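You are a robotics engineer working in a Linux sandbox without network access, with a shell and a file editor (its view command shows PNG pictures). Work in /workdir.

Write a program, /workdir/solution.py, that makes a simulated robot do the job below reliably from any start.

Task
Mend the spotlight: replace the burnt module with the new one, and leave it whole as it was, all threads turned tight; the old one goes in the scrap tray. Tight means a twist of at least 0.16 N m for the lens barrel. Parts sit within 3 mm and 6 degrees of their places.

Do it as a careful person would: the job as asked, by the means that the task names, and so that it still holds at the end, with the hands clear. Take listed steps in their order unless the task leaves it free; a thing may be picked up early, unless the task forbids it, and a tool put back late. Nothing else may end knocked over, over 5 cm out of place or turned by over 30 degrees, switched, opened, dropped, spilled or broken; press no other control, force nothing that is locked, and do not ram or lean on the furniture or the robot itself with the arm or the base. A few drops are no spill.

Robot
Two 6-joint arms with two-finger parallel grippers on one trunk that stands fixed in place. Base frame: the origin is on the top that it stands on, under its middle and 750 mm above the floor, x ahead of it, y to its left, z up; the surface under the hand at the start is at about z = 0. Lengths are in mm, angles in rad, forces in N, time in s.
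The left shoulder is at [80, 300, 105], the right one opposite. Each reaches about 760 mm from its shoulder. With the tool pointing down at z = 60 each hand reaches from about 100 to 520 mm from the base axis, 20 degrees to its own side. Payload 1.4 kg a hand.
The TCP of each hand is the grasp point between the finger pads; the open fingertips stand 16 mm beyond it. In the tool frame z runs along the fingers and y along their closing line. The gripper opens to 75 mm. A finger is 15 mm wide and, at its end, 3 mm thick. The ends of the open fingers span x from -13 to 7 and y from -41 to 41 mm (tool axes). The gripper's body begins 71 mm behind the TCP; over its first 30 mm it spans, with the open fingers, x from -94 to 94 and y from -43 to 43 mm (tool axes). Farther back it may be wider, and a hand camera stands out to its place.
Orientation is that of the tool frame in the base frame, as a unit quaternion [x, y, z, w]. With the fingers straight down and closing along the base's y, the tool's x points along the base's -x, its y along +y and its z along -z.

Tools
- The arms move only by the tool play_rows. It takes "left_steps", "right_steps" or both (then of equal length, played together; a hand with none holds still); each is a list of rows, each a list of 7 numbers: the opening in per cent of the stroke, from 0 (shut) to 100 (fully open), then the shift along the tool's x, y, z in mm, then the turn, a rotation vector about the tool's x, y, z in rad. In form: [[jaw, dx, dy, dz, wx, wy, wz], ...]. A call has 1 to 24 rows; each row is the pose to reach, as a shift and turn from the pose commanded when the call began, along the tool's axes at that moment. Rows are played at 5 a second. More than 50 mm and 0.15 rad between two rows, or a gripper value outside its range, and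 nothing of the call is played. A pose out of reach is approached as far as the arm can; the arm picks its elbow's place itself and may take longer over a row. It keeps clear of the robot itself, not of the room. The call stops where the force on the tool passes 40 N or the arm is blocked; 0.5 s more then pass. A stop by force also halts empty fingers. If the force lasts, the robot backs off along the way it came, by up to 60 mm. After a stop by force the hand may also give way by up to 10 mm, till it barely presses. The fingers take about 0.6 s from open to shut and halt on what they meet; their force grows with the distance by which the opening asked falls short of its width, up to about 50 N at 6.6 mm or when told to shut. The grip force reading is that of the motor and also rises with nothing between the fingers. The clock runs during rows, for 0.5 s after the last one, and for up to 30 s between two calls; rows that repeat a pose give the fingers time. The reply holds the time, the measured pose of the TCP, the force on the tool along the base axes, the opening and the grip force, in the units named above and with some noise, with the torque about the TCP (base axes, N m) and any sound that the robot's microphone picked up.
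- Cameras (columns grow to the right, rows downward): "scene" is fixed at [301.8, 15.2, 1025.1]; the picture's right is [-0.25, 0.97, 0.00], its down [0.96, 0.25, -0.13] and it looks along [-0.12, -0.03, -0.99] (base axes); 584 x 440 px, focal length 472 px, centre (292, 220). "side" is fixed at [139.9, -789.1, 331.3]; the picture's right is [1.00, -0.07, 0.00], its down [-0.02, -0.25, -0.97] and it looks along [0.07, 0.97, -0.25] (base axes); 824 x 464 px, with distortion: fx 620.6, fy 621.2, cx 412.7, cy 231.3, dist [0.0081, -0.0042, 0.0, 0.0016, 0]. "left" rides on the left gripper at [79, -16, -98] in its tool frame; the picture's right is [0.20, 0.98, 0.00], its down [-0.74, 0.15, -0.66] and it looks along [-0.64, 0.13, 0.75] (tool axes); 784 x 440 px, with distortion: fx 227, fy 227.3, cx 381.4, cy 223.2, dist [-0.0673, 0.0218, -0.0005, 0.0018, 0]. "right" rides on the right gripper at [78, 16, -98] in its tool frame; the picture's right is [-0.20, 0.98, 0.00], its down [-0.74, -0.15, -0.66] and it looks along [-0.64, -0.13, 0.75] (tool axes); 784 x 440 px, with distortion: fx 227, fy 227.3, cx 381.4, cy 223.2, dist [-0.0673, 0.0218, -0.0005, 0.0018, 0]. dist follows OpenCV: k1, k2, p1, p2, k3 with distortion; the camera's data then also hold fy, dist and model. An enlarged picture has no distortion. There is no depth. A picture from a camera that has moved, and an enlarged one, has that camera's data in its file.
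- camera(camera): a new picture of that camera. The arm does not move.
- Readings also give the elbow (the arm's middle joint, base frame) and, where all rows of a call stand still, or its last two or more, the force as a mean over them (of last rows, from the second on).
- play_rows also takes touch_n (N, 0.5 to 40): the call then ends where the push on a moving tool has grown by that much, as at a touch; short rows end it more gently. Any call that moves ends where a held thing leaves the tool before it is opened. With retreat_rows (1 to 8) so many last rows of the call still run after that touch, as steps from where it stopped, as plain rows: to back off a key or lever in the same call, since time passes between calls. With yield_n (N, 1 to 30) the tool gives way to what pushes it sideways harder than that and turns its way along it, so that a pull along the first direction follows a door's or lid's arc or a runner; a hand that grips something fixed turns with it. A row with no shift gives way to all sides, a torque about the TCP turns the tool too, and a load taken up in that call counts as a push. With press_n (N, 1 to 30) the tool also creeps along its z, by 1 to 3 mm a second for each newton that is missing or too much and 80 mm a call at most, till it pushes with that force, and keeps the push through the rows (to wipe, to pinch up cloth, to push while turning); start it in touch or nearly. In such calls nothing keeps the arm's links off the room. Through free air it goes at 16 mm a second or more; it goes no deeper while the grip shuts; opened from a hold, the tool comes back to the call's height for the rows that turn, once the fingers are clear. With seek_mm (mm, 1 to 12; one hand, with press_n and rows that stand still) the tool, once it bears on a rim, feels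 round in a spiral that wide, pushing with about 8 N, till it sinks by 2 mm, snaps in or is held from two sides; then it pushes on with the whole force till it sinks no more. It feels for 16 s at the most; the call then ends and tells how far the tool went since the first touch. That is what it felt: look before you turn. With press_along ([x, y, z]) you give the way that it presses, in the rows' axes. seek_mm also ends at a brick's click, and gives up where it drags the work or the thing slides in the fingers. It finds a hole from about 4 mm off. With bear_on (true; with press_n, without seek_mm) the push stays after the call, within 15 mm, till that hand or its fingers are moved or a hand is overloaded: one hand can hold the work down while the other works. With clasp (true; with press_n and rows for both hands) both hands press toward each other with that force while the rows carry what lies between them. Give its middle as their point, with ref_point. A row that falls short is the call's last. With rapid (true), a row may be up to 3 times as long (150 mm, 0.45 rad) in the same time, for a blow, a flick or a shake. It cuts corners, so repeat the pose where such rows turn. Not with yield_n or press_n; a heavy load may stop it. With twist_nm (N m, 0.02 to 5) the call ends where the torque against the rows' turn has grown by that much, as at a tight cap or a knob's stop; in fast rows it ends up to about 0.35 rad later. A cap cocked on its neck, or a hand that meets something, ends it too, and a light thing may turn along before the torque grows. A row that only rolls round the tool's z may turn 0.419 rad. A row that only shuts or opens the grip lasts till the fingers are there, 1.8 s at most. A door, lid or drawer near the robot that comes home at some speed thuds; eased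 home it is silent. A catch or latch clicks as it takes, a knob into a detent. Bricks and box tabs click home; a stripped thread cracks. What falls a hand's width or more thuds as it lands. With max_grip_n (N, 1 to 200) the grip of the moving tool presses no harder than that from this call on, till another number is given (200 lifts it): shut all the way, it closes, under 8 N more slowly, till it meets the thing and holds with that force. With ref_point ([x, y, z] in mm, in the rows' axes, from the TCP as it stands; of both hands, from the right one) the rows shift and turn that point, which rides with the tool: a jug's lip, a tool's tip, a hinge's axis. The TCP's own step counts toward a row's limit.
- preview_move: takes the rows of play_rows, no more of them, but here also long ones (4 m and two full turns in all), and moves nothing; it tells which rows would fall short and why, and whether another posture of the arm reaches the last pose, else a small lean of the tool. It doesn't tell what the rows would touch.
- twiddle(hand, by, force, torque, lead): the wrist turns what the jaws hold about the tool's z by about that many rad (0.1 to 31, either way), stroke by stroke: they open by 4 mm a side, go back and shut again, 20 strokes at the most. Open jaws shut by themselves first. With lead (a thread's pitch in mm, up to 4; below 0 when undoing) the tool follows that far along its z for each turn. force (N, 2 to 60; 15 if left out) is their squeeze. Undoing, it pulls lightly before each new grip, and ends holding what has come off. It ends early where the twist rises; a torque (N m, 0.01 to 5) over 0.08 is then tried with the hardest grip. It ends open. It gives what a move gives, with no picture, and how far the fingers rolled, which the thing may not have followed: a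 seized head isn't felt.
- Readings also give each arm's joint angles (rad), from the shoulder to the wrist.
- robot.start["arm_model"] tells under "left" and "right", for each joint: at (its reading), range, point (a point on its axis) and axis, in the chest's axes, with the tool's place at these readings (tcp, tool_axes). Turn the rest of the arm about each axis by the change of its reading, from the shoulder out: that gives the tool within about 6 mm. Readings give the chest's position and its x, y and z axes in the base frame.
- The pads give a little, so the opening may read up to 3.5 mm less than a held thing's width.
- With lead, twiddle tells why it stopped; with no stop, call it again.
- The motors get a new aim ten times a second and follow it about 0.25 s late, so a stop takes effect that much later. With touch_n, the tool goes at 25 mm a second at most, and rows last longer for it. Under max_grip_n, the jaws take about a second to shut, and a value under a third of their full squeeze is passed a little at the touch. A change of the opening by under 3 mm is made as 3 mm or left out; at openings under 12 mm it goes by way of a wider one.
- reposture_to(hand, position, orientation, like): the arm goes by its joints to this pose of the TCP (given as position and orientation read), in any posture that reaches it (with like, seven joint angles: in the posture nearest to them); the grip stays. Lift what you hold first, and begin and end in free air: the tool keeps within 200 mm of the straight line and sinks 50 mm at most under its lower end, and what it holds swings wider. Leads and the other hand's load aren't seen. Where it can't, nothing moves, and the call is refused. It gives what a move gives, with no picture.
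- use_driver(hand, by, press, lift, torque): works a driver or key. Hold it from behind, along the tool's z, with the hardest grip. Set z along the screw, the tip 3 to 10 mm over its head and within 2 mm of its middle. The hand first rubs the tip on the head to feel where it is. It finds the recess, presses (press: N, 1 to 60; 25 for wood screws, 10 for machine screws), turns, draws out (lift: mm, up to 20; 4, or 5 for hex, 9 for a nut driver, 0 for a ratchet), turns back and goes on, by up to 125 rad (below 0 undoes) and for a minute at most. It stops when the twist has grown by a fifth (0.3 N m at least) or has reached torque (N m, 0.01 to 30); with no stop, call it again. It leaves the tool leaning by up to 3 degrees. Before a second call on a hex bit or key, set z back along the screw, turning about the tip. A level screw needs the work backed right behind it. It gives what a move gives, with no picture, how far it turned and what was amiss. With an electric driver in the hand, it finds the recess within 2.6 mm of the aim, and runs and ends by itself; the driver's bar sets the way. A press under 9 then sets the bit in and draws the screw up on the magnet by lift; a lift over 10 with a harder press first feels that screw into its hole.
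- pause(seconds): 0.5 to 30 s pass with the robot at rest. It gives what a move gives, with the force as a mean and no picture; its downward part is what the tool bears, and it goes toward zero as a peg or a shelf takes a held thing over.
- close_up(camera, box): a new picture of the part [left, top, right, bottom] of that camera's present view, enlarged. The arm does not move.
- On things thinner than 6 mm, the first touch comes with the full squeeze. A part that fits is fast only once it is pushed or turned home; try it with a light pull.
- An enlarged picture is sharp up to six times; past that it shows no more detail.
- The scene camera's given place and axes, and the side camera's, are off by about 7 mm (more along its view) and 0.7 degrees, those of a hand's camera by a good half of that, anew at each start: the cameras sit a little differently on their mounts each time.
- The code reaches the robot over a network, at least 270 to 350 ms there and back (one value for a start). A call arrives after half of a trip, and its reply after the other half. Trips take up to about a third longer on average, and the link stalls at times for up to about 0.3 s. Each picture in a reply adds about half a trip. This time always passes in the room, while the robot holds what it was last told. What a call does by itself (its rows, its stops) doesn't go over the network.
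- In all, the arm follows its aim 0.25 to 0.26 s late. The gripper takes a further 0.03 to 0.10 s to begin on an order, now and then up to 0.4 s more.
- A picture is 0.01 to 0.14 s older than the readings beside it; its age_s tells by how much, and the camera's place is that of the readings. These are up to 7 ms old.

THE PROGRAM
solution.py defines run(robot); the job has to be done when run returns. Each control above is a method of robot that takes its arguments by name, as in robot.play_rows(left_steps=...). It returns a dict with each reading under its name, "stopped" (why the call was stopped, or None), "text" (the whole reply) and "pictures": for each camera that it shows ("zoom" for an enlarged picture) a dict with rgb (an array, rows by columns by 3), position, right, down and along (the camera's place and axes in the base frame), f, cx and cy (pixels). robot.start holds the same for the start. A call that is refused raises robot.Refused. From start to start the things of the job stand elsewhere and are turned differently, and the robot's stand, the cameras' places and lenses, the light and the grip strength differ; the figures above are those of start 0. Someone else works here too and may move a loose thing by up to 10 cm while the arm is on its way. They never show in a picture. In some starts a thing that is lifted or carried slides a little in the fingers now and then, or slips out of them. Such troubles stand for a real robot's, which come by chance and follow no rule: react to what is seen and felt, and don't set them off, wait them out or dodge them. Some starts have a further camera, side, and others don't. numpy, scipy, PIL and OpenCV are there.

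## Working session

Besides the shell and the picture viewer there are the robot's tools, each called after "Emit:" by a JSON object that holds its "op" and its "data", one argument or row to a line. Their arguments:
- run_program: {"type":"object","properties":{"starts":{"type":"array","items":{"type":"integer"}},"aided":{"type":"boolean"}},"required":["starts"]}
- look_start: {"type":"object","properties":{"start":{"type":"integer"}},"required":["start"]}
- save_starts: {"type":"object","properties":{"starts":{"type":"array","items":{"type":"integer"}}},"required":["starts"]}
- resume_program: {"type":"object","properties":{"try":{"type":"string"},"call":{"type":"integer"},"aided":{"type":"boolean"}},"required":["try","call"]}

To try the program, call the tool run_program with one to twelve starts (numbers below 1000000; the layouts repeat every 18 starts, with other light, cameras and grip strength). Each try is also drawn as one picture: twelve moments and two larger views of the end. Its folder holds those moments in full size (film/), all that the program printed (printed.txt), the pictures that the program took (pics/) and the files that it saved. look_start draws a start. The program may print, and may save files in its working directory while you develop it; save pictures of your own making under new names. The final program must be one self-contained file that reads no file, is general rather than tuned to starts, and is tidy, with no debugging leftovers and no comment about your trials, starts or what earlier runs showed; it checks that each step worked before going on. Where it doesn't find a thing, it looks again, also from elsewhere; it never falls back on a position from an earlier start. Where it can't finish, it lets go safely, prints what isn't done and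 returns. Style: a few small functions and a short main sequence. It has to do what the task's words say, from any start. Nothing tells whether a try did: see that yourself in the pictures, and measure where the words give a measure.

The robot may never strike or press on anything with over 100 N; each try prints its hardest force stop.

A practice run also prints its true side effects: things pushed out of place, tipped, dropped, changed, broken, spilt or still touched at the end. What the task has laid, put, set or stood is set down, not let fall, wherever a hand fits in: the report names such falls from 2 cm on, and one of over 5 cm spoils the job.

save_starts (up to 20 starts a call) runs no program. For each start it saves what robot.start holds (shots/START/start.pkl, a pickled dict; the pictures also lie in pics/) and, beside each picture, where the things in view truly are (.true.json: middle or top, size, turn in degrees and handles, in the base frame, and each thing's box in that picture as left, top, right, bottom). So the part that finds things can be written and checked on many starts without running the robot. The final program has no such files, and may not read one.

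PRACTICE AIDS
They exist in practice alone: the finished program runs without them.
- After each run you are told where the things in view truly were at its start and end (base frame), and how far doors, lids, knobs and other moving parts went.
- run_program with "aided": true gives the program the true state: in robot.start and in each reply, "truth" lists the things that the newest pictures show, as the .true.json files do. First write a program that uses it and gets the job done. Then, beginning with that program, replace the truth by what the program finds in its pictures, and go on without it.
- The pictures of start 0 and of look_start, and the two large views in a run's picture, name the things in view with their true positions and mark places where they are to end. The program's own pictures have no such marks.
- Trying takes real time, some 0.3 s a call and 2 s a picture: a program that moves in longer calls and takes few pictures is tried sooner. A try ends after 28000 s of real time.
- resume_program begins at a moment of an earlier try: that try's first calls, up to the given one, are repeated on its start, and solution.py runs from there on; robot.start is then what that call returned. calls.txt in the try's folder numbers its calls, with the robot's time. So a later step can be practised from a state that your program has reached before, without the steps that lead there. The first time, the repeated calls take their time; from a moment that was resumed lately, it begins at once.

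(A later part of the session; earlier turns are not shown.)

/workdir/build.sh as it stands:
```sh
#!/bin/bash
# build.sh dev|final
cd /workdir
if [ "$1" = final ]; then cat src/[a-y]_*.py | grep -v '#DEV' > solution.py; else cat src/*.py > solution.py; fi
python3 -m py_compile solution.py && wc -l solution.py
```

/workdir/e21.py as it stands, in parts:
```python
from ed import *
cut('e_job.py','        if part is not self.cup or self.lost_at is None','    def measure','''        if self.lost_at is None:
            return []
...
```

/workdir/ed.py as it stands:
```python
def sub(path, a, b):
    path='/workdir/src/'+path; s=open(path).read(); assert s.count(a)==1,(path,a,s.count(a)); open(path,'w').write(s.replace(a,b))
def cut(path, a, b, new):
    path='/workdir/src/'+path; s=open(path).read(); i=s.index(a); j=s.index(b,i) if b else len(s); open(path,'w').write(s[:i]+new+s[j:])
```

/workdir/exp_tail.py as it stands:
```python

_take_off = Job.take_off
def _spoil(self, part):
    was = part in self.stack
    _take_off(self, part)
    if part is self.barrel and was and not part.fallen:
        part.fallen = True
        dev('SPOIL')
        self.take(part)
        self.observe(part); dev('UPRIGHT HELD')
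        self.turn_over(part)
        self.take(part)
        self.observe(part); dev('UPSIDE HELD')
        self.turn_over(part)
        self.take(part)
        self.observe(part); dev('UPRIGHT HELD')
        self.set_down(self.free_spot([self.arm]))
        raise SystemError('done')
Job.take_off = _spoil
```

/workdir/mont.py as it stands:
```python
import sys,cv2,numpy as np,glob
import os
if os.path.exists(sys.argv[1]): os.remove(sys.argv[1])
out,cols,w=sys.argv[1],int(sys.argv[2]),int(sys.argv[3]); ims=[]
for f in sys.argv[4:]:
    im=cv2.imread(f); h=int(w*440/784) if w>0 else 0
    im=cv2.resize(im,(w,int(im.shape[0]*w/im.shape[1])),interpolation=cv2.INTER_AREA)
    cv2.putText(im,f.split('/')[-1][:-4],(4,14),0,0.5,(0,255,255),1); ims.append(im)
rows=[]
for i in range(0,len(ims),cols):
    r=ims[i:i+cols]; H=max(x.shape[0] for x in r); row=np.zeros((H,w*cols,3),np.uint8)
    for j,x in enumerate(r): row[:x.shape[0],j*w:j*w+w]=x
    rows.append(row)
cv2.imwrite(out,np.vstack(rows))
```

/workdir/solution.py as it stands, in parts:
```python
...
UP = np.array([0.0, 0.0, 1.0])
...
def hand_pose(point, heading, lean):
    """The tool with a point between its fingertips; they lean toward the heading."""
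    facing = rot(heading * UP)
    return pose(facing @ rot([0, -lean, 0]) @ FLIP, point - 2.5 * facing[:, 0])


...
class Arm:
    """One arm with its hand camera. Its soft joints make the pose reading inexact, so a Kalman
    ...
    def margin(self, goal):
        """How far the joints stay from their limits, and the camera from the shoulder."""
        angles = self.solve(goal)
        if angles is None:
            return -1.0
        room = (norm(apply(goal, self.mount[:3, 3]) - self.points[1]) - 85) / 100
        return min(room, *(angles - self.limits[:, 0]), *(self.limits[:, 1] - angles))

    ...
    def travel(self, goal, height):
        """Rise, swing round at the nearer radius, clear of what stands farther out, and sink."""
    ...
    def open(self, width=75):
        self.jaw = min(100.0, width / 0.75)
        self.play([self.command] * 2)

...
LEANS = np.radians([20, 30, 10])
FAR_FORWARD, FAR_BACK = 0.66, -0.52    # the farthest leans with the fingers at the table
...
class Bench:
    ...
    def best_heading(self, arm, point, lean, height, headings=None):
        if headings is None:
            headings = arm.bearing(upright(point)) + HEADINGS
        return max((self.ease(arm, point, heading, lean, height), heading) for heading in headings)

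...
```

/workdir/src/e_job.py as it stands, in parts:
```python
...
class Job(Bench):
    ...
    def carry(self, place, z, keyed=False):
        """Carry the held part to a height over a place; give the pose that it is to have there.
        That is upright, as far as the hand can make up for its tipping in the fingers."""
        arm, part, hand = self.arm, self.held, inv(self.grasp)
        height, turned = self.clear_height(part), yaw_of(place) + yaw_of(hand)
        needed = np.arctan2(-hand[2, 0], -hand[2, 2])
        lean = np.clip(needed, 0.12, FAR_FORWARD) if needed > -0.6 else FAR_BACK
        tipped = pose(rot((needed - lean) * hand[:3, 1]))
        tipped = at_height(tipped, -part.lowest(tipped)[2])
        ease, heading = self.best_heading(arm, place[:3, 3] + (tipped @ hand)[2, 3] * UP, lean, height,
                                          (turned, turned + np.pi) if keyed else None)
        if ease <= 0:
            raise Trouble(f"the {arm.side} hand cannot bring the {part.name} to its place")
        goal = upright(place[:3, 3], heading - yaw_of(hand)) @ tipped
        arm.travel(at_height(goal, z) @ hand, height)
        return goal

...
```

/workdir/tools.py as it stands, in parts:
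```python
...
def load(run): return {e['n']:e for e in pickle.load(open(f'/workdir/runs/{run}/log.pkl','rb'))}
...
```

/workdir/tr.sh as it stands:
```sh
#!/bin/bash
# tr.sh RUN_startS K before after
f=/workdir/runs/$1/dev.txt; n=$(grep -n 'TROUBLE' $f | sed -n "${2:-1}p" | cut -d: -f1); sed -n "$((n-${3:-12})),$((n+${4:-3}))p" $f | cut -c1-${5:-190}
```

Emit:
{"op": "run_program", "data": {
  "starts": [176,177,178,179,180,181],
  "aided": true
}}

```text
start 176: the program ran to its end; ended at 280 s after 136 calls; force stops 0; side effects: none; picture: runs/042_start176/film.png
truly, at the start (base frame, mm): spotlight body middle [209.0, 45.0, 41.0], turned -85.0 degrees; new module middle [230.0, -195.0, 9.0], turned 159.0 degrees; reflector cup middle [209.0, 45.0, 96.0], turned -85.0 degrees; lens barrel middle [209.0, 45.0, 91.0], turned -85.0 degrees; burnt module middle [209.0, 45.0, 83.0], turned -85.0 degrees; scrap top [305.0, 290.0, 4.0], turned -87.0 degrees; scrap tray middle [305.0, 290.0, 14.0], turned -87.0 degrees; blue tote middle [675.0, -400.0, 50.0], turned -91.0 degrees; leaflet middle [641.0, 98.0, 133.0], turned -101.0 degrees
truly, at the end (base frame, mm): spotlight body middle [209.0, 45.0, 41.0], turned -85.0 degrees; new module middle [230.0, -195.0, 9.0], turned 159.0 degrees; reflector cup middle [208.0, 46.0, 96.0], turned -84.0 degrees; lens barrel middle [249.0, 452.0, 29.0], turned -11.0 degrees; burnt module middle [208.0, 45.0, 83.0], turned -85.0 degrees; scrap top [305.0, 290.0, 4.0], turned -87.0 degrees; scrap tray middle [305.0, 290.0, 14.0], turned -87.0 degrees; blue tote middle [675.0, -400.0, 50.0], turned -91.0 degrees
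Setback: the left hand cannot bring the lens barrel to its place
Setback: the left hand cannot bring the lens barrel to its place
Setback: the left hand cannot bring the lens barrel to its place
Setback: the left hand cannot bring the lens barrel to its place
Setback: the left hand cannot bring the lens barrel to its place
Setback: the left hand cannot bring the lens barrel to its place
Setback: the left hand cannot bring the lens barrel to its place
Setback: the left hand cannot bring the lens barrel to its place
Not done: _spoil lens barrel, _spoil reflector cup, scrap burnt module, put_on new module, put_on reflector cup, screw_on lens barrel, scrap burnt module

start 177: the program ran to its end; ended at 273 s after 132 calls; force stops 0; side effects: none; picture: runs/042_start177/film.png
truly, at the start (base frame, mm): spotlight body middle [384.0, -144.0, 41.0], turned -164.0 degrees; new module middle [241.0, -182.0, 9.0], turned 99.0 degrees; reflector cup middle [384.0, -144.0, 96.0], turned -164.0 degrees; lens barrel middle [384.0, -144.0, 91.0], turned -164.0 degrees; burnt module middle [384.0, -144.0, 83.0], turned -164.0 degrees; scrap top [305.0, 140.0, 4.0], turned -87.0 degrees; scrap tray middle [305.0, 140.0, 14.0], turned -87.0 degrees; leaflet middle [651.0, -120.0, 133.0], turned -79.0 degrees; blue tote middle [675.0, -550.0, 50.0], turned -91.0 degrees
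truly, at the end (base frame, mm): spotlight body middle [384.0, -144.0, 41.0], turned -164.0 degrees; new module middle [241.0, -182.0, 9.0], turned 99.0 degrees; reflector cup middle [383.0, -144.0, 96.0], turned -164.0 degrees; lens barrel middle [256.0, -457.0, 29.0], turned 84.0 degrees; burnt module middle [383.0, -144.0, 83.0], turned -164.0 degrees; scrap top [305.0, 140.0, 4.0], turned -87.0 degrees; scrap tray middle [305.0, 140.0, 14.0], turned -87.0 degrees; blue tote middle [675.0, -550.0, 50.0], turned -91.0 degrees
Setback: the right hand cannot bring the lens barrel to its place
Setback: the right hand cannot bring the lens barrel to its place
Setback: the right hand cannot bring the lens barrel to its place
Setback: the right hand cannot bring the lens barrel to its place
Setback: the right hand cannot bring the lens barrel to its place
Setback: the right hand cannot bring the lens barrel to its place
Setback: the right hand cannot bring the lens barrel to its place
Setback: the right hand cannot bring the lens barrel to its place
Not done: _spoil lens barrel, _spoil reflector cup, scrap burnt module, put_on new module, put_on reflector cup, screw_on lens barrel, scrap burnt module

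start 178: the program ran to its end; ended at 295 s after 149 calls; force stops 0; side effects: none; picture: runs/042_start178/film.png
truly, at the start (base frame, mm): spotlight body middle [359.0, 42.0, 41.0], turned -136.0 degrees; new module middle [250.0, -205.0, 9.0], turned -159.0 degrees; reflector cup middle [359.0, 42.0, 96.0], turned -136.0 degrees; lens barrel middle [359.0, 42.0, 91.0], turned -136.0 degrees; burnt module middle [359.0, 42.0, 83.0], turned -136.0 degrees; scrap top [305.0, 290.0, 4.0], turned -87.0 degrees; scrap tray middle [305.0, 290.0, 14.0], turned -87.0 degrees; blue tote middle [675.0, -400.0, 50.0], turned -91.0 degrees; leaflet middle [669.0, 31.0, 133.0], turned -100.0 degrees
truly, at the end (base frame, mm): spotlight body middle [359.0, 42.0, 41.0], turned -136.0 degrees; new module middle [250.0, -205.0, 9.0], turned -159.0 degrees; reflector cup middle [358.0, 42.0, 96.0], turned -136.0 degrees; lens barrel middle [239.0, 461.0, 29.0], turned -95.0 degrees; burnt module middle [358.0, 42.0, 83.0], turned -136.0 degrees; scrap top [305.0, 290.0, 4.0], turned -87.0 degrees; scrap tray middle [305.0, 290.0, 14.0], turned -87.0 degrees; blue tote middle [675.0, -400.0, 50.0], turned -91.0 degrees
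Setback: the left hand cannot bring the lens barrel to its place
Setback: the left hand cannot bring the lens barrel to its place
Setback: the left hand cannot bring the lens barrel to its place
Setback: the left hand cannot bring the lens barrel to its place
Setback: the left hand cannot bring the lens barrel to its place
Setback: the left hand cannot bring the lens barrel to its place
Setback: the left hand cannot bring the lens barrel to its place
Setback: the left hand cannot bring the lens barrel to its place
Not done: _spoil lens barrel, _spoil reflector cup, scrap burnt module, put_on new module, put_on reflector cup, screw_on lens barrel, scrap burnt module

start 179: the program ran to its end; ended at 301 s after 147 calls; force stops 0; side effects: none; picture: runs/042_start179/film.png
truly, at the start (base frame, mm): spotlight body middle [286.0, 85.0, 41.0], turned -40.0 degrees; new module middle [441.0, -25.0, 9.0], turned -92.0 degrees; reflector cup middle [286.0, 85.0, 96.0], turned -40.0 degrees; lens barrel middle [286.0, 85.0, 91.0], turned -40.0 degrees; burnt module middle [286.0, 85.0, 83.0], turned -40.0 degrees; scrap top [305.0, 290.0, 4.0], turned -87.0 degrees; scrap tray middle [305.0, 290.0, 14.0], turned -87.0 degrees; blue tote middle [675.0, -400.0, 50.0], turned -91.0 degrees; leaflet middle [667.0, 32.0, 133.0], turned -90.0 degrees
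truly, at the end (base frame, mm): spotlight body middle [286.0, 85.0, 41.0], turned -40.0 degrees; new module middle [441.0, -25.0, 9.0], turned -92.0 degrees; reflector cup middle [286.0, 86.0, 96.0], turned -40.0 degrees; lens barrel middle [252.0, 426.0, 29.0], turned -17.0 degrees; burnt module middle [286.0, 85.0, 83.0], turned -40.0 degrees; scrap top [305.0, 290.0, 4.0], turned -87.0 degrees; scrap tray middle [305.0, 290.0, 14.0], turned -87.0 degrees; blue tote middle [675.0, -400.0, 50.0], turned -91.0 degrees
Setback: the left hand cannot bring the lens barrel to its place
Setback: the left hand cannot bring the lens barrel to its place
Setback: the left hand cannot bring the lens barrel to its place
Setback: the left hand cannot bring the lens barrel to its place
Setback: the left hand cannot bring the lens barrel to its place
Setback: the left hand cannot bring the lens barrel to its place
Setback: the left hand cannot bring the lens barrel to its place
Setback: the left hand cannot bring the lens barrel to its place
Not done: _spoil lens barrel, _spoil reflector cup, scrap burnt module, put_on new module, put_on reflector cup, screw_on lens barrel, scrap burnt module

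start 180: the program ran to its end; ended at 287 s after 143 calls; force stops 0; side effects: none; picture: runs/042_start180/film.png
truly, at the start (base frame, mm): spotlight body middle [235.0, 17.0, 41.0], turned -67.0 degrees; new module middle [192.0, -181.0, 9.0], turned -35.0 degrees; reflector cup middle [235.0, 17.0, 96.0], turned -67.0 degrees; lens barrel middle [235.0, 17.0, 91.0], turned -67.0 degrees; burnt module middle [235.0, 17.0, 83.0], turned -67.0 degrees; scrap top [255.0, 290.0, 4.0], turned -87.0 degrees; scrap tray middle [255.0, 290.0, 14.0], turned -87.0 degrees; blue tote middle [625.0, -400.0, 50.0], turned -91.0 degrees; leaflet middle [570.0, 91.0, 133.0], turned -76.0 degrees
truly, at the end (base frame, mm): spotlight body middle [235.0, 17.0, 41.0], turned -67.0 degrees; new module middle [192.0, -181.0, 9.0], turned -35.0 degrees; reflector cup middle [235.0, 18.0, 96.0], turned -67.0 degrees; lens barrel middle [242.0, 442.0, 29.0], turned -29.0 degrees; burnt module middle [235.0, 17.0, 83.0], turned -67.0 degrees; scrap top [255.0, 290.0, 4.0], turned -87.0 degrees; scrap tray middle [255.0, 290.0, 14.0], turned -87.0 degrees; blue tote middle [625.0, -400.0, 50.0], turned -91.0 degrees
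Setback: the left hand cannot bring the lens barrel to its place
Setback: the left hand cannot bring the lens barrel to its place
Setback: the left hand cannot bring the lens barrel to its place
Setback: the left hand cannot bring the lens barrel to its place
Setback: the left hand cannot bring the lens barrel to its place
Setback: the left hand cannot bring the lens barrel to its place
Setback: the left hand cannot bring the lens barrel to its place
Setback: the left hand cannot bring the lens barrel to its place
Not done: _spoil lens barrel, _spoil reflector cup, scrap burnt module, put_on new module, put_on reflector cup, screw_on lens barrel, scrap burnt module

start 181: the program ran to its end; ended at 281 s after 133 calls; force stops 0; side effects: none; picture: runs/042_start181/film.png
truly, at the start (base frame, mm): spotlight body middle [155.0, -66.0, 41.0], turned -50.0 degrees; new module middle [218.0, -205.0, 9.0], turned -7.0 degrees; reflector cup middle [155.0, -66.0, 96.0], turned -50.0 degrees; lens barrel middle [155.0, -66.0, 91.0], turned -50.0 degrees; burnt module middle [155.0, -66.0, 83.0], turned -50.0 degrees; scrap top [205.0, 140.0, 4.0], turned -87.0 degrees; scrap tray middle [205.0, 140.0, 14.0], turned -87.0 degrees; leaflet middle [430.0, -43.0, 133.0], turned -77.0 degrees; blue tote middle [575.0, -550.0, 50.0], turned -91.0 degrees
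truly, at the end (base frame, mm): spotlight body middle [155.0, -66.0, 41.0], turned -50.0 degrees; new module middle [218.0, -205.0, 9.0], turned -7.0 degrees; reflector cup middle [155.0, -67.0, 96.0], turned -50.0 degrees; lens barrel middle [247.0, -454.0, 29.0], turned 169.0 degrees; burnt module middle [155.0, -66.0, 83.0], turned -50.0 degrees; scrap top [205.0, 140.0, 4.0], turned -87.0 degrees; blue tote middle [575.0, -550.0, 50.0], turned -91.0 degrees; scrap tray middle [205.0, 140.0, 14.0], turned -87.0 degrees
Setback: the right hand cannot bring the lens barrel to its place
Setback: the right hand cannot bring the lens barrel to its place
Setback: the right hand cannot bring the lens barrel to its place
Setback: the right hand cannot bring the lens barrel to its place
Setback: the right hand cannot bring the lens barrel to its place
Setback: the right hand cannot bring the lens barrel to its place
Setback: the right hand cannot bring the lens barrel to its place
Setback: the right hand cannot bring the lens barrel to its place
Not done: _spoil lens barrel, _spoil reflector cup, scrap burnt module, put_on new module, put_on reflector cup, screw_on lens barrel, scrap burnt module
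```

```bash
cd /workdir && cat > t_back.py <<'E'
import pickle
exec(open('solution.py').read().split('_run = run')[0])
class R: start=pickle.load(open('shots/0/start.pkl','rb'))
a=Arm(R,'left')
for lean in (-0.52,-0.45,-0.35,-0.05):
    print('lean',lean)
    for z in (30,50,70,95,120,150,190):
        print(z,[round(a.margin(hand_pose(a.points[0]*[1,1,0]+[r,0,z],0,lean)),2) for r in (220,250,280,320,360,390,420)])
E
python3 t_back.py; ./tr.sh 042_start176 1 12 1
```

```text
lean -0.52
30 [0.17, 0.1, 0.03, -0.11, -0.35, -1.0, -1.0]
50 [0.1, 0.04, -0.04, -0.18, -0.45, -1.0, -1.0]
70 [0.03, -0.03, -0.11, -0.25, -1.0, -1.0, -1.0]
95 [-0.06, -0.12, -0.2, -0.34, -1.0, -1.0, -1.0]
120 [-0.15, -0.21, -0.29, -0.46, -1.0, -1.0, -1.0]
150 [-0.27, -0.33, -0.41, -0.63, -1.0, -1.0, -1.0]
190 [-0.43, -0.5, -0.61, -1.0, -1.0, -1.0, -1.0]
lean -0.45
30 [0.23, 0.17, 0.1, -0.02, -0.21, -1.0, -1.0]
50 [0.16, 0.1, 0.03, -0.09, -0.29, -1.0, -1.0]
70 [0.08, 0.03, -0.04, -0.16, -0.39, -1.0, -1.0]
95 [-0.01, -0.06, -0.13, -0.26, -1.0, -1.0, -1.0]
120 [-0.1, -0.15, -0.22, -0.36, -1.0, -1.0, -1.0]
150 [-0.22, -0.27, -0.35, -0.52, -1.0, -1.0, -1.0]
190 [-0.38, -0.44, -0.53, -1.0, -1.0, -1.0, -1.0]
lean -0.35
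30 [0.31, 0.26, 0.2, 0.1, -0.05, -0.25, -1.0]
50 [0.24, 0.19, 0.13, 0.03, -0.12, -0.38, -1.0]
70 [0.16, 0.12, 0.06, -0.04, -0.2, -1.0, -1.0]
95 [0.07, 0.03, -0.03, -0.14, -0.32, -1.0, -1.0]
120 [-0.03, -0.07, -0.13, -0.24, -0.49, -1.0, -1.0]
150 [-0.15, -0.19, -0.25, -0.38, -1.0, -1.0, -1.0]
190 [-0.31, -0.36, -0.43, -0.67, -1.0, -1.0, -1.0]
lean -0.05
30 [0.43, 0.55, 0.52, 0.46, 0.38, 0.3, 0.19]
50 [0.48, 0.47, 0.44, 0.39, 0.31, 0.23, 0.11]
70 [0.4, 0.39, 0.37, 0.31, 0.23, 0.15, 0.02]
95 [0.3, 0.29, 0.27, 0.22, 0.14, 0.05, -0.12]
120 [0.2, 0.19, 0.17, 0.12, 0.03, -0.07, -1.0]
150 [0.08, 0.07, 0.05, -0.0, -0.11, -0.26, -1.0]
190 [-0.08, -0.09, -0.12, -0.19, -0.36, -1.0, -1.0]
[32 221s]    play l 2  p [354.7  66.4  78. ] lag [ 1.5 -1.4  7.1] [-0.7 -1.  -0. ] F [-0.2, 0.5, 0.1] Mz 0.0 open 74.7
[32 224s]    play l 10  p [356.8  65.9  97.6] lag [-0.3 -0.  -5.2] [ 0.3  0.4 -0.7] F [-0.8, -0.2, -0.7] Mz 0.05 open 74.7
[33 224s] see lens barrel 0.92 [ 1.6  0.  -1. ] [-0.1 -0.1 -0. ]  TRUE [363.0, 63.0] yaw -101.0 tilt 0 z 0.0
[33 226s]    play l 6  p [356.4  65.7  77.9] lag [ 1.1  0.2 -3.4] [ 0.1 -0.2 -0.4] F [-0.5, -0.5, 0.3] Mz 0.04 open 74.7
[34 226s] see lens barrel 0.95 [-0.4 -0.2 -0. ] [0.  0.1 0.3]  TRUE [363.0, 63.0] yaw -101.0 tilt 0 z 0.0
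[34 230s]    play l 11  p [360.5  65.   41.7] lag [-2.1  1.  -5. ] [ 0.4  0.3 -0.1] F [-0.1, 0.3, 0.5] Mz 0.02 open 74.7
[35 230s] see lens barrel 0.88 [-0.5 -0.3  0.2] [0.  0.1 0. ]  TRUE [363.0, 63.0] yaw -101.0 tilt 0 z 0.0
[35 232s]    play l 6  p [357.2  65.2  36.3] lag [-2.1  1.2 -5.1] [0.5 0.1 0.4] F [0.1, 0.6, -0.5] Mz -0.02 open 74.7
[35 234s]    play l 2  p [357.   65.1  36.2] lag [-1.   0.7 -2.4] [0.2 0.  0.2] F [-0.9, 0.7, 0.5] Mz -0.01 open 74.7
[35 236s]    play l 2 {'max_grip_n': 25} p [356.8  65.5  36. ] lag [-0.8  0.3 -2.2] [ 0.3 -0.1  0.1] F [0.5, -0.2, 1.2] Mz -0.01 open 53.8
[35 238s]    play l 4  p [352.7  68.   50.3] lag [ 4.  -2.4 10.8] [-1.  -1.4  0.1] F [0.8, -0.6, -0.7] Mz -0.02 open 53.8
[36 238s] see lens barrel 0.76 [-0.2 -0.1  0.2] [0.4 0.5 0. ]  TRUE [359.0, 66.0] yaw -101.0 tilt 2 z 13.0
[36 238s] TROUBLE the left hand cannot bring the lens barrel to its place
[36 238s] TROUBLE the left hand cannot bring the lens barrel to its place
```

```bash
cd /workdir && cat > t_back.py <<'E'
import pickle
exec(open('solution.py').read().split('_run = run')[0])
class R: start=pickle.load(open('shots/0/start.pkl','rb'))
a=Arm(R,'left')
for lean,h in ((-0.52,1.57),(-0.52,1.3),(0.05,1.57),(0.3,1.57)):
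    print('lean',lean,h)
    for z in (30,50,70,95,120,150,190):
        print(z,[round(a.margin(hand_pose(a.points[0]*[1,1,0]+[r,0,z],h,lean)),2) for r in (220,250,280,320,360,390,420)])
E
python3 t_back.py
```

```text
lean -0.52 1.57
30 [0.54, 0.54, 0.53, 0.5, 0.45, 0.39, 0.32]
50 [0.45, 0.46, 0.45, 0.43, 0.38, 0.33, 0.26]
70 [0.37, 0.38, 0.38, 0.35, 0.31, 0.26, 0.19]
95 [0.26, 0.28, 0.28, 0.26, 0.22, 0.17, 0.1]
120 [0.16, 0.18, 0.18, 0.17, 0.13, 0.07, -0.0]
150 [0.04, 0.06, 0.06, 0.05, 0.01, -0.05, -0.14]
190 [-0.12, -0.1, -0.09, -0.11, -0.16, -0.23, -0.67]
lean -0.52 1.3
30 [0.43, 0.41, 0.38, 0.33, 0.25, 0.17, 0.06]
50 [0.35, 0.34, 0.31, 0.26, 0.18, 0.1, -0.01]
70 [0.27, 0.26, 0.24, 0.19, 0.11, 0.03, -0.08]
95 [0.17, 0.16, 0.14, 0.1, 0.02, -0.06, -0.2]
120 [0.07, 0.07, 0.05, 0.01, -0.07, -0.16, -0.34]
150 [-0.05, -0.05, -0.06, -0.11, -0.19, -0.31, -1.0]
190 [-0.2, -0.21, -0.23, -0.28, -0.39, -1.0, -1.0]
lean 0.05 1.57
30 [0.6, 0.61, 0.6, 0.57, 0.52, 0.47, 0.4]
50 [0.51, 0.52, 0.52, 0.49, 0.45, 0.39, 0.33]
70 [0.42, 0.44, 0.44, 0.41, 0.37, 0.32, 0.25]
95 [0.32, 0.34, 0.34, 0.32, 0.27, 0.22, 0.15]
120 [0.22, 0.24, 0.24, 0.22, 0.18, 0.12, 0.04]
150 [0.1, 0.12, 0.12, 0.1, 0.05, -0.01, -0.11]
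190 [-0.05, -0.04, -0.04, -0.07, -0.13, -0.22, -1.0]
lean 0.3 1.57
30 [0.44, 0.45, 0.45, 0.46, 0.46, 0.44, 0.38]
50 [0.44, 0.45, 0.45, 0.46, 0.42, 0.37, 0.3]
70 [0.39, 0.4, 0.41, 0.39, 0.34, 0.3, 0.23]
95 [0.29, 0.3, 0.31, 0.29, 0.25, 0.2, 0.13]
120 [0.19, 0.2, 0.21, 0.19, 0.15, 0.1, 0.02]
150 [0.07, 0.08, 0.09, 0.07, 0.02, -0.04, -0.13]
190 [-0.09, -0.08, -0.08, -0.1, -0.16, -0.25, -1.0]
```

```bash
cd /workdir && python3 - <<'E'
from ed import *
sub('e_job.py','''        lean = np.clip(needed, 0.12, FAR_FORWARD) if needed > -0.6 else FAR_BACK
''','''        lean = np.clip(needed, 0.12, FAR_FORWARD)
        if needed < -0.6:    # the hand can lean back only when it is low
            over = place[:3, 3] + 100 * UP
            arm.travel(hand_pose(over, self.best_heading(arm, over, LEANS[0], height)[1], LEANS[0]), height)
            lean, height = FAR_BACK, over[2]
''')
E
./build.sh dev && cat exp_tail.py >> solution.py && python3 -m py_compile solution.py
```

```text
1363 solution.py
```

Emit:
{"op": "run_program", "data": {
  "starts": [176,177,178,179],
  "aided": true
}}

```text
start 176: the program ran to its end; ended at 1305 s after 561 calls; force stops 0; side effects: none; picture: runs/043_start176/film.png
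truly, at the start (base frame, mm): spotlight body middle [209.0, 45.0, 41.0], turned -85.0 degrees; new module middle [230.0, -195.0, 9.0], turned 159.0 degrees; reflector cup middle [209.0, 45.0, 96.0], turned -85.0 degrees; lens barrel middle [209.0, 45.0, 91.0], turned -85.0 degrees; burnt module middle [209.0, 45.0, 83.0], turned -85.0 degrees; scrap top [305.0, 290.0, 4.0], turned -87.0 degrees; scrap tray middle [305.0, 290.0, 14.0], turned -87.0 degrees; blue tote middle [675.0, -400.0, 50.0], turned -91.0 degrees; leaflet middle [641.0, 98.0, 133.0], turned -101.0 degrees
truly, at the end (base frame, mm): spotlight body middle [209.0, 45.0, 41.0], turned -85.0 degrees; new module middle [209.0, 45.0, 83.0], turned -85.0 degrees; reflector cup middle [208.0, 45.0, 96.0], turned -82.0 degrees; lens barrel middle [255.0, 464.0, 29.0], turned -59.0 degrees; burnt module middle [306.0, 292.0, 13.0], turned -12.0 degrees; scrap top [305.0, 290.0, 4.0], turned -87.0 degrees; scrap tray middle [305.0, 290.0, 14.0], turned -87.0 degrees; blue tote middle [675.0, -400.0, 50.0], turned -91.0 degrees
Setback: the lens barrel is not where it should be
Setback: no hand can get at the lens barrel
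Setback: the lens barrel is not where it should be
Setback: the lens barrel is not where it should be
Setback: the lens barrel is not where it should be
Setback: the lens barrel is not where it should be
Setback: the lens barrel is not where it should be
Setback: the lens barrel is not where it should be
Setback: the lens barrel is not where it should be
Setback: the lens barrel is not where it should be
Not done: screw_on lens barrel, scrap burnt module

start 177: the program ran to its end; ended at 808 s after 342 calls; force stops 0; side effects: none; picture: runs/043_start177/film.png
truly, at the start (base frame, mm): spotlight body middle [384.0, -144.0, 41.0], turned -164.0 degrees; new module middle [241.0, -182.0, 9.0], turned 99.0 degrees; reflector cup middle [384.0, -144.0, 96.0], turned -164.0 degrees; lens barrel middle [384.0, -144.0, 91.0], turned -164.0 degrees; burnt module middle [384.0, -144.0, 83.0], turned -164.0 degrees; scrap top [305.0, 140.0, 4.0], turned -87.0 degrees; scrap tray middle [305.0, 140.0, 14.0], turned -87.0 degrees; leaflet middle [651.0, -120.0, 133.0], turned -79.0 degrees; blue tote middle [675.0, -550.0, 50.0], turned -91.0 degrees
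truly, at the end (base frame, mm): spotlight body middle [384.0, -144.0, 41.0], turned -164.0 degrees; new module middle [384.0, -144.0, 83.0], turned 16.0 degrees; reflector cup middle [385.0, -144.0, 96.0], turned -164.0 degrees; lens barrel middle [406.0, -290.0, 27.0], turned 0.0 degrees; burnt module middle [307.0, 136.0, 13.0], turned -99.0 degrees; scrap top [305.0, 140.0, 4.0], turned -87.0 degrees; scrap tray middle [305.0, 140.0, 14.0], turned -87.0 degrees; blue tote middle [675.0, -550.0, 50.0], turned -91.0 degrees
Setback: the lens barrel is not where it should be
Setback: no hand can get at the lens barrel
Setback: the lens barrel is not where it should be
Setback: no hand can get at the lens barrel
Setback: the lens barrel is not where it should be
Setback: no hand can get at the lens barrel
Setback: the lens barrel is not where it should be
Setback: no hand can get at the lens barrel
Setback: the lens barrel is not where it should be
Setback: the lens barrel is not where it should be
Not done: screw_on lens barrel, scrap burnt module

start 178: the program ran to its end; ended at 1203 s after 543 calls; force stops 0; side effects: none; picture: runs/043_start178/film.png
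truly, at the start (base frame, mm): spotlight body middle [359.0, 42.0, 41.0], turned -136.0 degrees; new module middle [250.0, -205.0, 9.0], turned -159.0 degrees; reflector cup middle [359.0, 42.0, 96.0], turned -136.0 degrees; lens barrel middle [359.0, 42.0, 91.0], turned -136.0 degrees; burnt module middle [359.0, 42.0, 83.0], turned -136.0 degrees; scrap top [305.0, 290.0, 4.0], turned -87.0 degrees; scrap tray middle [305.0, 290.0, 14.0], turned -87.0 degrees; blue tote middle [675.0, -400.0, 50.0], turned -91.0 degrees; leaflet middle [669.0, 31.0, 133.0], turned -100.0 degrees
truly, at the end (base frame, mm): spotlight body middle [359.0, 42.0, 41.0], turned -136.0 degrees; new module middle [359.0, 41.0, 83.0], turned -136.0 degrees; reflector cup middle [359.0, 41.0, 96.0], turned -136.0 degrees; lens barrel middle [248.0, 465.0, 29.0], turned -132.0 degrees; burnt module middle [306.0, 291.0, 13.0], turned -98.0 degrees; scrap top [305.0, 290.0, 4.0], turned -87.0 degrees; scrap tray middle [305.0, 290.0, 14.0], turned -87.0 degrees; blue tote middle [675.0, -400.0, 50.0], turned -91.0 degrees
Setback: the left arm did not get where it was sent
Setback: the left arm did not get where it was sent
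Setback: the left arm did not get where it was sent
Setback: the left arm did not get where it was sent
Setback: the left arm did not get where it was sent
Setback: the left arm did not get where it was sent
Setback: the lens barrel is not where it should be
Setback: no hand can get at the lens barrel
Setback: the lens barrel is not where it should be
Setback: the lens barrel is not where it should be
Setback: the lens barrel is not where it should be
Setback: the lens barrel is not where it should be
Setback: the lens barrel is not where it should be
Setback: the lens barrel is not where it should be
Not done: screw_on lens barrel, scrap burnt module

start 179: the program ran to its end; ended at 305 s after 154 calls; force stops 0; side effects: none; picture: runs/043_start179/film.png
truly, at the start (base frame, mm): spotlight body middle [286.0, 85.0, 41.0], turned -40.0 degrees; new module middle [441.0, -25.0, 9.0], turned -92.0 degrees; reflector cup middle [286.0, 85.0, 96.0], turned -40.0 degrees; lens barrel middle [286.0, 85.0, 91.0], turned -40.0 degrees; burnt module middle [286.0, 85.0, 83.0], turned -40.0 degrees; scrap top [305.0, 290.0, 4.0], turned -87.0 degrees; scrap tray middle [305.0, 290.0, 14.0], turned -87.0 degrees; blue tote middle [675.0, -400.0, 50.0], turned -91.0 degrees; leaflet middle [667.0, 32.0, 133.0], turned -90.0 degrees
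truly, at the end (base frame, mm): spotlight body middle [286.0, 85.0, 41.0], turned -40.0 degrees; new module middle [441.0, -25.0, 9.0], turned -92.0 degrees; reflector cup middle [286.0, 86.0, 96.0], turned -40.0 degrees; lens barrel middle [421.0, 155.0, 27.0], turned -16.0 degrees; burnt module middle [286.0, 85.0, 83.0], turned -40.0 degrees; scrap top [305.0, 290.0, 4.0], turned -87.0 degrees; scrap tray middle [305.0, 290.0, 14.0], turned -87.0 degrees; leaflet middle [667.0, 32.0, 133.0], turned -90.0 degrees; blue tote middle [675.0, -400.0, 50.0], turned -91.0 degrees
Setback: no hand can get at the lens barrel
Setback: the left arm did not get where it was sent
Setback: the left arm did not get where it was sent
Setback: the left arm did not get where it was sent
Setback: the left arm did not get where it was sent
Setback: the left arm did not get where it was sent
Setback: the left arm did not get where it was sent
Setback: the left arm did not get where it was sent
Not done: _spoil lens barrel, _spoil reflector cup, scrap burnt module, put_on new module, put_on reflector cup, screw_on lens barrel, scrap burnt module
```

```bash
cd /workdir && ./tr.sh 043_start176 1 22 22 200 | grep -v " find "; echo ======; ./tr.sh 043_start179 1 12 8 300; echo =====; ./tr.sh 043_start178 1 4 4 420
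```

```text
[35 240s]    play l 2  p [356.5  66.   34.9] lag [-0.4 -0.1  1.3] [-0.1 -0.3  0.1] F [-0.9, -0.1, 0.8] Mz -0.03 open 74.9
[35 242s]    play l 2 {'max_grip_n': 25} p [356.3  65.7  34.9] lag [-0.2  0.2  1.3] [ 0.1 -0.5  0.1] F [-0.3, -1.2, 0.3] Mz -0.01 open 53.8
[35 244s]    play l 4  p [353.4  68.7  48.3] lag [ 2.7 -3.  13. ] [-1.  -1.6 -0. ] F [-1.2, 0.2, -2.0] Mz 0.0 open 53.8
[36 244s] see lens barrel 0.76 [-0.5 -0.6  0. ] [ 0.6  0.3 -0. ]  TRUE [359.0, 69.0] yaw -103.0 tilt 2 z 12.0
[36 248s]    play l 13  p [356.1  66.2  98. ] lag [-0.2 -0.7  1.8] [-0.3 -1.4  0.3] F [1.4, -0.4, 0.6] Mz 0.02 open 53.8
[36 254s]    play l 24  p [347.5  47.3  44.9] lag [-3.   0.1 -2. ] [-0.7  1.   0.3] F [0.3, -0.3, -0.2] Mz 0.02 open 53.8
[37 254s] see lens barrel 0.75 [ 0.  -0.   0.2] [ 0.1 -0.1  0. ]  TRUE [351.0, 46.0] yaw -20.0 tilt 66 z -7.0
[37 254s]    miss [-3.   0.3 -2.7] [-0.8  1.1  0.3]
[37 257s]    play l 15 {'touch_n': 5} p [345.8  47.4  41.8] lag [ -1.3   0.  -38. ] [-0.1  0.  -0.1] F [-0.3, -0.3, -1.2] Mz -0.01 open 53.8 stopped in row 5 (left hand): the force on the tool changed
[38 257s] see lens barrel 0.73 [-0.  0. -0.] [-0. -0.  0.]  TRUE [350.0, 47.0] yaw -20.0 tilt 67 z -10.0
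[38 260s]    play l 2  p [345.9  47.3  41.8] lag [-0.1  0.1  0. ] [-0.  -0.  -0.1] F [0.0, 0.2, 0.7] Mz -0.02 open 69.7
[38 262s]    play l 5  p [345.3  47.6  82.5] lag [ 0.7 -0.3  8.9] [-0.5 -1.2  0. ] F [-0.1, 0.3, -0.4] Mz 0.0 open 69.7
[39 262s] see lens barrel 0.75 [-1.8  1.9 -0.1] [ 0.  -0.   0.5]  TRUE [357.0, 57.0] yaw -39.0 tilt 90 z -11.0
[39 262s] plan lens barrel [(0.41, 'right', 51, 38), (0.4, 'right', 41, 38), (0.4, 'right', 62, 38)]
[39 269s]    play l 24  p [314.7 322.7 137.7] lag [2.7 2.  2. ] [-0.3 -0.7  0.1] F [-0.1, 0.1, -0.8] Mz 0.06 open 69.7
[39 272s]    play l 14  p [257.7 467.  155.9] lag [0.9 0.6 4.1] [-0.3 -0.3  0.1] F [-1.2, -0.5, 0.1] Mz 0.04 open 69.7
[39 274s]    play r 2  p [ 258.3 -467.5  159.6] lag [0.4 0.1 0.4] [0.2 0.  0. ] F [0.0, 0.3, -0.8] Mz 0.0 open 75.0
[40 274s] mount right [ 78.35  17.63 -96.96] [0.32, 0.35, 0.98, 0.98, 0.44, 0.5, 0.5]
[40 276s]    play r 2  p [ 258.3 -467.5  159.6] lag [0.4 0.1 0.4] [0.2 0.  0. ] F [-0.3, -0.7, 0.4] Mz -0.01 open 75.0
[40 281s]    play r 24  p [279.9 -25.3 133.4] lag [4.4 1.2 6.3] [ 0.4 -0.5 -0.2] F [-0.9, -2.6, -1.3] Mz 0.02 open 75.0
[40 283s]    play r 6  p [362.5  74.3 125.1] lag [ 2.4  0.7 -4.3] [-0.6  0.3 -0.1] F [-0.4, 0.3, 1.0] Mz -0.02 open 75.0
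[41 283s] see lens barrel 0.39 [-2.3 -0.6  9.6] [ 7.6 -5.6 -2.5]  TRUE [357.0, 57.0] yaw -39.0 tilt 90 z -11.0
[41 283s] TROUBLE the lens barrel is not where it should be
[41 288s]    play r 2  p [362.3  74.3 124.4] lag [ 2.6  0.7 -3.6] [-0.6  0.3 -0.1] F [0.0, 0.5, 0.9] Mz -0.02 open 75.0
[41 294s]    play r 24  p [ 294.6 -412.   151.9] lag [-0.5 -0.7  0.7] [ 0.4  0.1 -0.5] F [-1.0, 0.9, -1.4] Mz 0.03 open 75.0
[41 296s]    play r 6  p [ 258.3 -466.8  159.8] lag [ 0.4 -0.6  0.2] [ 0.6  0.1 -0.4] F [-0.1, 0.1, -0.9] Mz 0.05 open 75.0
[41 298s]    play r 2  p [ 258.3 -466.8  159.9] lag [ 0.4 -0.6  0.1] [ 0.6  0.2 -0.4] F [0.7, 1.0, 0.1] Mz 0.01 open 75.0
[41 304s]    play r 24  p [354.2  58.8 156.7] lag [ 0.2  3.3 -4.1] [-0.7  0.2  0.1] F [-1.5, -2.5, -2.0] Mz -0.02 open 75.0
[41 305s]    play r 3  p [352.3  60.1  85.3] lag [2.1 2.  8.3] [ 0.8 -0.9  0. ] F [-0.3, -0.8, -1.4] Mz -0.02 open 75.0
[42 305s] see lens barrel 0.79 [19.4 24.5 33.3] [ 39.2 -86.   37.6]  TRUE [357.0, 57.0] yaw -39.0 tilt 90 z -11.0
[42 305s] TROUBLE no hand can get at the lens barrel
[42 329s]    play r 2  p [352.1  61.   87.3] lag [2.3 1.1 6.3] [ 0.6 -0.7  0. ] F [0.0, 1.1, -0.4] Mz 0.01 open 75.0
[42 334s]    play r 24  p [ 258.6 -466.6  139.7] lag [ 0.1 -0.8  0. ] [ 0.7 -0.3 -0.4] F [-0.9, 0.9, -0.9] Mz -0.01 open 75.0
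[42 336s]    play r 3  p [ 258.8 -466.7  159.4] lag [-0.1 -0.7  0.6] [ 0.7 -0.2 -0.3] F [-1.4, 0.7, -0.4] Mz 0.01 open 75.0
[42 336s] STEP _spoil reflector cup
======
[37 255s]    miss [ 0.1  1.  -0.7] [-1.3  1.2 -0.2]
[37 257s]    play l 2  p [421.3 177.8  44.1] lag [-0.7 -2.4 -2.4] [-0.9  0.8 -0.3] F [-1.0, -0.3, 0.1] Mz -0.01 open 53.1
[38 257s] see lens barrel 0.71 [ 0.2 -0.   0. ] [-0.7 -2.4 -1.3]  TRUE [425.0, 141.0] yaw -3.0 tilt 67 z -10.0
[38 257s]    miss [0.1 0.  0.6] [1.2 2.8 1. ]
[38 260s]    play l 2  p [421.9 176.8  44.4] lag [-0.9 -1.4 -1.9] [-0.   1.2  0.1] F [-1.0, -0.8, -0.4] Mz -0.02 open 53.1
[39 260s] see lens barrel 0.76 [ 0.2 -0.  -0. ] [ 0.1  0.  -0.3]  TRUE [426.0, 141.0] yaw -2.0 tilt 68 z -10.0
[39 260s]    miss [-0.6  1.   0.5] [0.9 0.4 0.7]
[39 263s]    play l 13 {'touch_n': 5} p [421.5 176.2  44.5] lag [ -0.5  -0.8 -37.1] [0.1 0.6 0.1] F [-0.8, -0.2, -1.0] Mz -0.01 open 53.1 stopped in row 5 (left hand): the force on the tool changed by as much as was asked; the commanded pose now lies on the row's line, as far along as the tool got
[40 263s] see lens barrel 0.75 [ 0. -0.  0.] [ 0. -0. -0.]  TRUE [425.0, 141.0] yaw -2.0 tilt 68 z -10.0
[40 266s]    play l 2  p [420.5 176.5  44.7] lag [ 1.  -0.3 -0.1] [ 0.  -0.4  0. ] F [-1.9, -0.4, 0.1] Mz 0.04 open 70.1
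[40 268s]    play l 5  p [422.4 175.8  83.5] lag [-0.8  0.4 10.8] [-0.2 -1.6  0.1] F [-0.5, 0.5, -0.9] Mz 0.0 open 70.1
[41 268s] see lens barrel 0.76 [-9.2  2.6  0.5] [1.1 2.3 1.3]  TRUE [421.0, 155.0] yaw -16.0 tilt 90 z -8.0
[41 268s] TROUBLE no hand can get at the lens barrel
[41 272s]    play l 2  p [423.2 175.5  85.4] lag [-1.6  0.7  8.8] [-0.1 -1.4  0. ] F [-0.6, 0.6, -0.2] Mz 0.0 open 74.9
[41 274s]    play l 24  p [424.  175.1 120.1] lag [-110.6  202.8   20.2] [  7.   -6.8 -21.5] F [0.8, -0.1, -0.1] Mz 0.01 open 74.9 left hand out of reach, approached as far as the arm can: row 5 (row 5: joint 4 at its end (1 is at the shoulder); short by 3.0 mm and 0.035 rad)
[41 274s] TROUBLE the left arm did not get where it was sent
[41 278s]    play l 2  p [424.  174.9 120.2] lag [ 0.1  0.2 -0.1] [-0.  -0.2  0. ] F [0.5, 0.1, 0.3] Mz 0.02 open 74.9
[41 279s]    play l 24  p [423.3 175.7 122.1] lag [-125.4  244.4   18.1] [  5.6  -7.1 -27.6] F [-0.1, 0.3, -0.9] Mz -0.04 open 74.9 left hand out of reach, approached as far as the arm can: row 1 (row 1: joint 4 at its end (1 is at the shoulder); short by 8.0 mm and 0.052 rad)
[41 279s] TROUBLE the left arm did not get where it was sent
[41 282s]    play l 2  p [423.3 175.6 122.3] lag [ 0.   0.1 -0.2] [0. 0. 0.] F [0.2, 0.6, 0.5] Mz -0.06 open 74.9
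[41 283s]    play l 24  p [423.5 174.5 124.1] lag [-125.6  245.7   16. ] [  5.3  -6.5 -28.1] F [0.2, -0.8, 0.0] Mz -0.02 open 74.9 left hand out of reach, approached as far as the arm can: row 1 (row 1: joint 4 at its end (1 is at the shoulder); short by 8.0 mm and 0.052 rad)
=====
[40 279s]    play l 5  p [202.5 -58.9  88. ] lag [ 0.1 -0.1  8.1] [-1.1 -1.1 -0. ] F [0.5, -0.4, -0.4] Mz 0.0 open 69.8
[41 279s] see lens barrel 0.72 [-0.2  3.   0.6] [0.6 0.6 0.4]  TRUE [209.0, -53.0] yaw -65.0 tilt 90 z -11.0
[41 279s] plan lens barrel [(0.55, 'right', 36, 38), (0.53, 'right', 25, 38), (0.52, 'right', 15, 38)]
[41 282s]    play l 24  p [203.7 -59.7 120.5] lag [ 92.7 269.4  18.9] [ 0.6 -7.5  7.1] F [0.3, -0.5, 0.1] Mz -0.02 open 69.8 left hand out of reach, approached as far as the arm can: row 5 (row 5: joint 4 at its end (1 is at the shoulder); short by 3.0 mm and 0.035 rad)
[41 282s] TROUBLE the left arm did not get where it was sent
[41 286s]    play l 2  p [202.5 -58.6 121.1] lag [ 1.1 -1.1 -0.6] [-0.5  0.  -0.1] F [-0.8, 0.9, -1.1] Mz -0.01 open 74.9
[41 287s]    play l 24  p [202.7 -57.9 121.6] lag [106.3 328.2  18. ] [-1.1 -6.8  8.8] F [0.4, -0.1, -0.4] Mz 0.0 open 74.9 left hand out of reach, approached as far as the arm can: row 1 (row 1: joint 4 at its end (1 is at the shoulder); short by 7.0 mm and 0.052 rad)
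[41 287s] TROUBLE the left arm did not get where it was sent
[41 290s]    play l 2  p [202.7 -58.1 121.8] lag [ 0.   0.2 -0.2] [ 0.  -0.1 -0. ] F [-0.5, -0.2, 0.1] Mz 0.0 open 74.9
```

```bash
cd /workdir && grep -n "see lens barrel" runs/043_start176/dev.txt | tail -32 | cut -c1-170; python3 mont.py v/a.png 3 560 runs/043_start176/p037.jpg runs/043_start176/p039.jpg runs/043_start176/p041.jpg runs/043_start176/p042.jpg runs/043_start179/p041.jpg runs/043_start178/p041.jpg runs/043_start176/survey042.jpg
```

```text
584:[137 1008s] see lens barrel 0.77 [-1.8 -2.2 -3.3] [-0.5 -0.5 -0.7]  TRUE [361.0, 71.0] yaw -149.0 tilt 180 z 0.0
586:[138 1011s] see lens barrel 0.76 [-1.2 -0.9  0.3] [0.1 0.1 0. ]  TRUE [361.0, 71.0] yaw -149.0 tilt 180 z 0.0
588:[139 1016s] see lens barrel 0.77 [-0.6 -0.8  0.1] [ 0.   0.  -0.1]  TRUE [361.0, 71.0] yaw -149.0 tilt 180 z 0.0
594:[140 1026s] see lens barrel 0.77 [-0.5 -0.1 -0.1] [ 0.1  0.  -0. ]  TRUE [357.0, 73.0] yaw -149.0 tilt 178 z 12.0
598:[142 1031s] see lens barrel 0.59 [0.3 0.5 0.2] [-0.2 -0.4  0. ] at [  0.4   2.4 134.2] [   0.2    0.7 -105.2] TRUE [209.0, 47.0] yaw -158.0 tilt 178 z 134.0
600:[143 1031s] see lens barrel 0.65 [0.2 0.1 0.2] [-0.4 -0.4 -0. ] at [  0.3   2.  134. ] [  -0.     0.5 -105.3] TRUE [209.0, 47.0] yaw -158.0 tilt 178 z 134.0
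605:[144 1044s] see lens barrel 0.60 [-0.1 -0.1 -0. ] [0.  0.  0.9] at [  0.6  -0.  114.6] [   0.1   -0.2 -103.5] TRUE [209.0, 45.0] yaw -157.0 tilt 179 z 115.0
607:[145 1044s] see lens barrel 0.63 [0.1 0.4 0. ] [ 0.2 -0.   0.6] at [  0.7   0.5 114.6] [   0.2   -0.1 -103.9] TRUE [209.0, 45.0] yaw -157.0 tilt 179 z 115.0
614:[146 1066s] see lens barrel 0.74 [-0.1 -0.  -0.2] [ 0.3  0.4 -0. ]  TRUE [360.0, 68.0] yaw -135.0 tilt 178 z 42.0
617:[147 1072s] see lens barrel 0.70 [-0. -0.  0.] [-0.  -0.1 -0.4]  TRUE [361.0, 67.0] yaw -135.0 tilt 179 z 0.0
620:[148 1076s] see lens barrel 0.79 [ 0.6  0.3 -0.1] [-0.4 -0.8  0. ]  TRUE [361.0, 67.0] yaw -135.0 tilt 180 z 0.0
634:[151 1099s] see lens barrel 0.77 [-1.7 -2.8 -2.3] [-0.6 -0.5 -0. ]  TRUE [361.0, 67.0] yaw -135.0 tilt 180 z 0.0
636:[152 1102s] see lens barrel 0.76 [-1.1 -0.4 -0.2] [ 0.2  0.1 -0. ]  TRUE [361.0, 67.0] yaw -135.0 tilt 180 z 0.0
638:[153 1107s] see lens barrel 0.69 [-0.9 -0.5  0.1] [ 0.1 -0.1 -0.3]  TRUE [361.0, 67.0] yaw -135.0 tilt 180 z 0.0
639:[154 1107s] see lens barrel 0.56 [-0.1 -1.3 -1.2] [ 0.6  0.2 -0.4]  TRUE [361.0, 67.0] yaw -135.0 tilt 180 z 0.0
650:[155 1130s] see lens barrel 0.75 [-3.3 -5.3  0.2] [-1.7  0.3 -1. ]  TRUE [361.0, 67.0] yaw -135.0 tilt 180 z 0.0
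664:[158 1164s] see lens barrel 0.76 [-1.7 -3.1 -3.4] [-0.7 -0.4 -0.9]  TRUE [361.0, 67.0] yaw -135.0 tilt 180 z 0.0
666:[159 1168s] see lens barrel 0.78 [-1.  -0.4  0.4] [0.1 0.  0.1]  TRUE [361.0, 67.0] yaw -135.0 tilt 180 z 0.0
668:[160 1173s] see lens barrel 0.70 [0.1 0.5 0.2] [-0.   0.2  1. ]  TRUE [361.0, 67.0] yaw -135.0 tilt 180 z 0.0
669:[161 1173s] see lens barrel 0.77 [0.2 0.3 0.7] [-0. -0. -0.]  TRUE [361.0, 67.0] yaw -135.0 tilt 180 z 0.0
681:[162 1193s] see lens barrel 0.79 [ 0.2  0.4 -0.2] [0.1 0.1 0. ]  TRUE [357.0, 71.0] yaw -135.0 tilt 178 z 14.0
685:[164 1198s] see lens barrel 0.61 [0.3 0.4 0.1] [-0.3 -0.3  0. ] at [ -2.8   2.1 136.9] [   0.7    1.2 -119.8] TRUE [205.0, 46.0] yaw -158.0 tilt 178 z 136.0
687:[165 1198s] see lens barrel 0.58 [0.4 0.3 0.1] [-0.3 -0.4 -0. ] at [ -2.8   2.1 136.9] [   0.8    1.2 -119.8] TRUE [205.0, 46.0] yaw -158.0 tilt 178 z 136.0
695:[166 1222s] see lens barrel 0.79 [ 0. -0.  0.] [-0. -0. -0.]  TRUE [359.0, 64.0] yaw -136.0 tilt 179 z 53.0
698:[167 1228s] see lens barrel 0.76 [-0.   0.1  0. ] [ 0. -0.  0.]  TRUE [359.0, 66.0] yaw -136.0 tilt 179 z 0.0
701:[168 1232s] see lens barrel 0.79 [ 0.4  0.1 -0.1] [-0.4 -0.7  0.5]  TRUE [359.0, 67.0] yaw -136.0 tilt 180 z 0.0
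716:[171 1255s] see lens barrel 0.75 [-1.7 -2.9 -3. ] [-0.4 -0.8 -0.7]  TRUE [359.0, 67.0] yaw -136.0 tilt 180 z 0.0
718:[172 1259s] see lens barrel 0.80 [-0.9 -1.2 -0. ] [0. 0. 0.]  TRUE [359.0, 67.0] yaw -136.0 tilt 180 z 0.0
720:[173 1264s] see lens barrel 0.78 [-1.3 -0.9  0.2] [0.  0.  0.6]  TRUE [359.0, 67.0] yaw -136.0 tilt 180 z 0.0
725:[174 1272s] see lens barrel 0.73 [-0.  -0.   0.4] [ 0.2  0.  -0. ]  TRUE [356.0, 68.0] yaw -136.0 tilt 178 z 13.0
729:[176 1277s] see lens barrel 0.58 [ 0.2 -0.   0.2] [-0.4 -0.4  0.7] at [  1.4   1.2 136.7] [   0.5    0.6 -117.3] TRUE [210.0, 46.0] yaw -158.0 tilt 178 z 137.0
731:[177 1277s] see lens barrel 0.60 [0.2 0.  0.2] [-0.5 -0.5 -0. ] at [  1.4   1.3 136.7] [   0.5    0.5 -118.2] TRUE [210.0, 46.0] yaw -158.0 tilt 178 z 137.0
```

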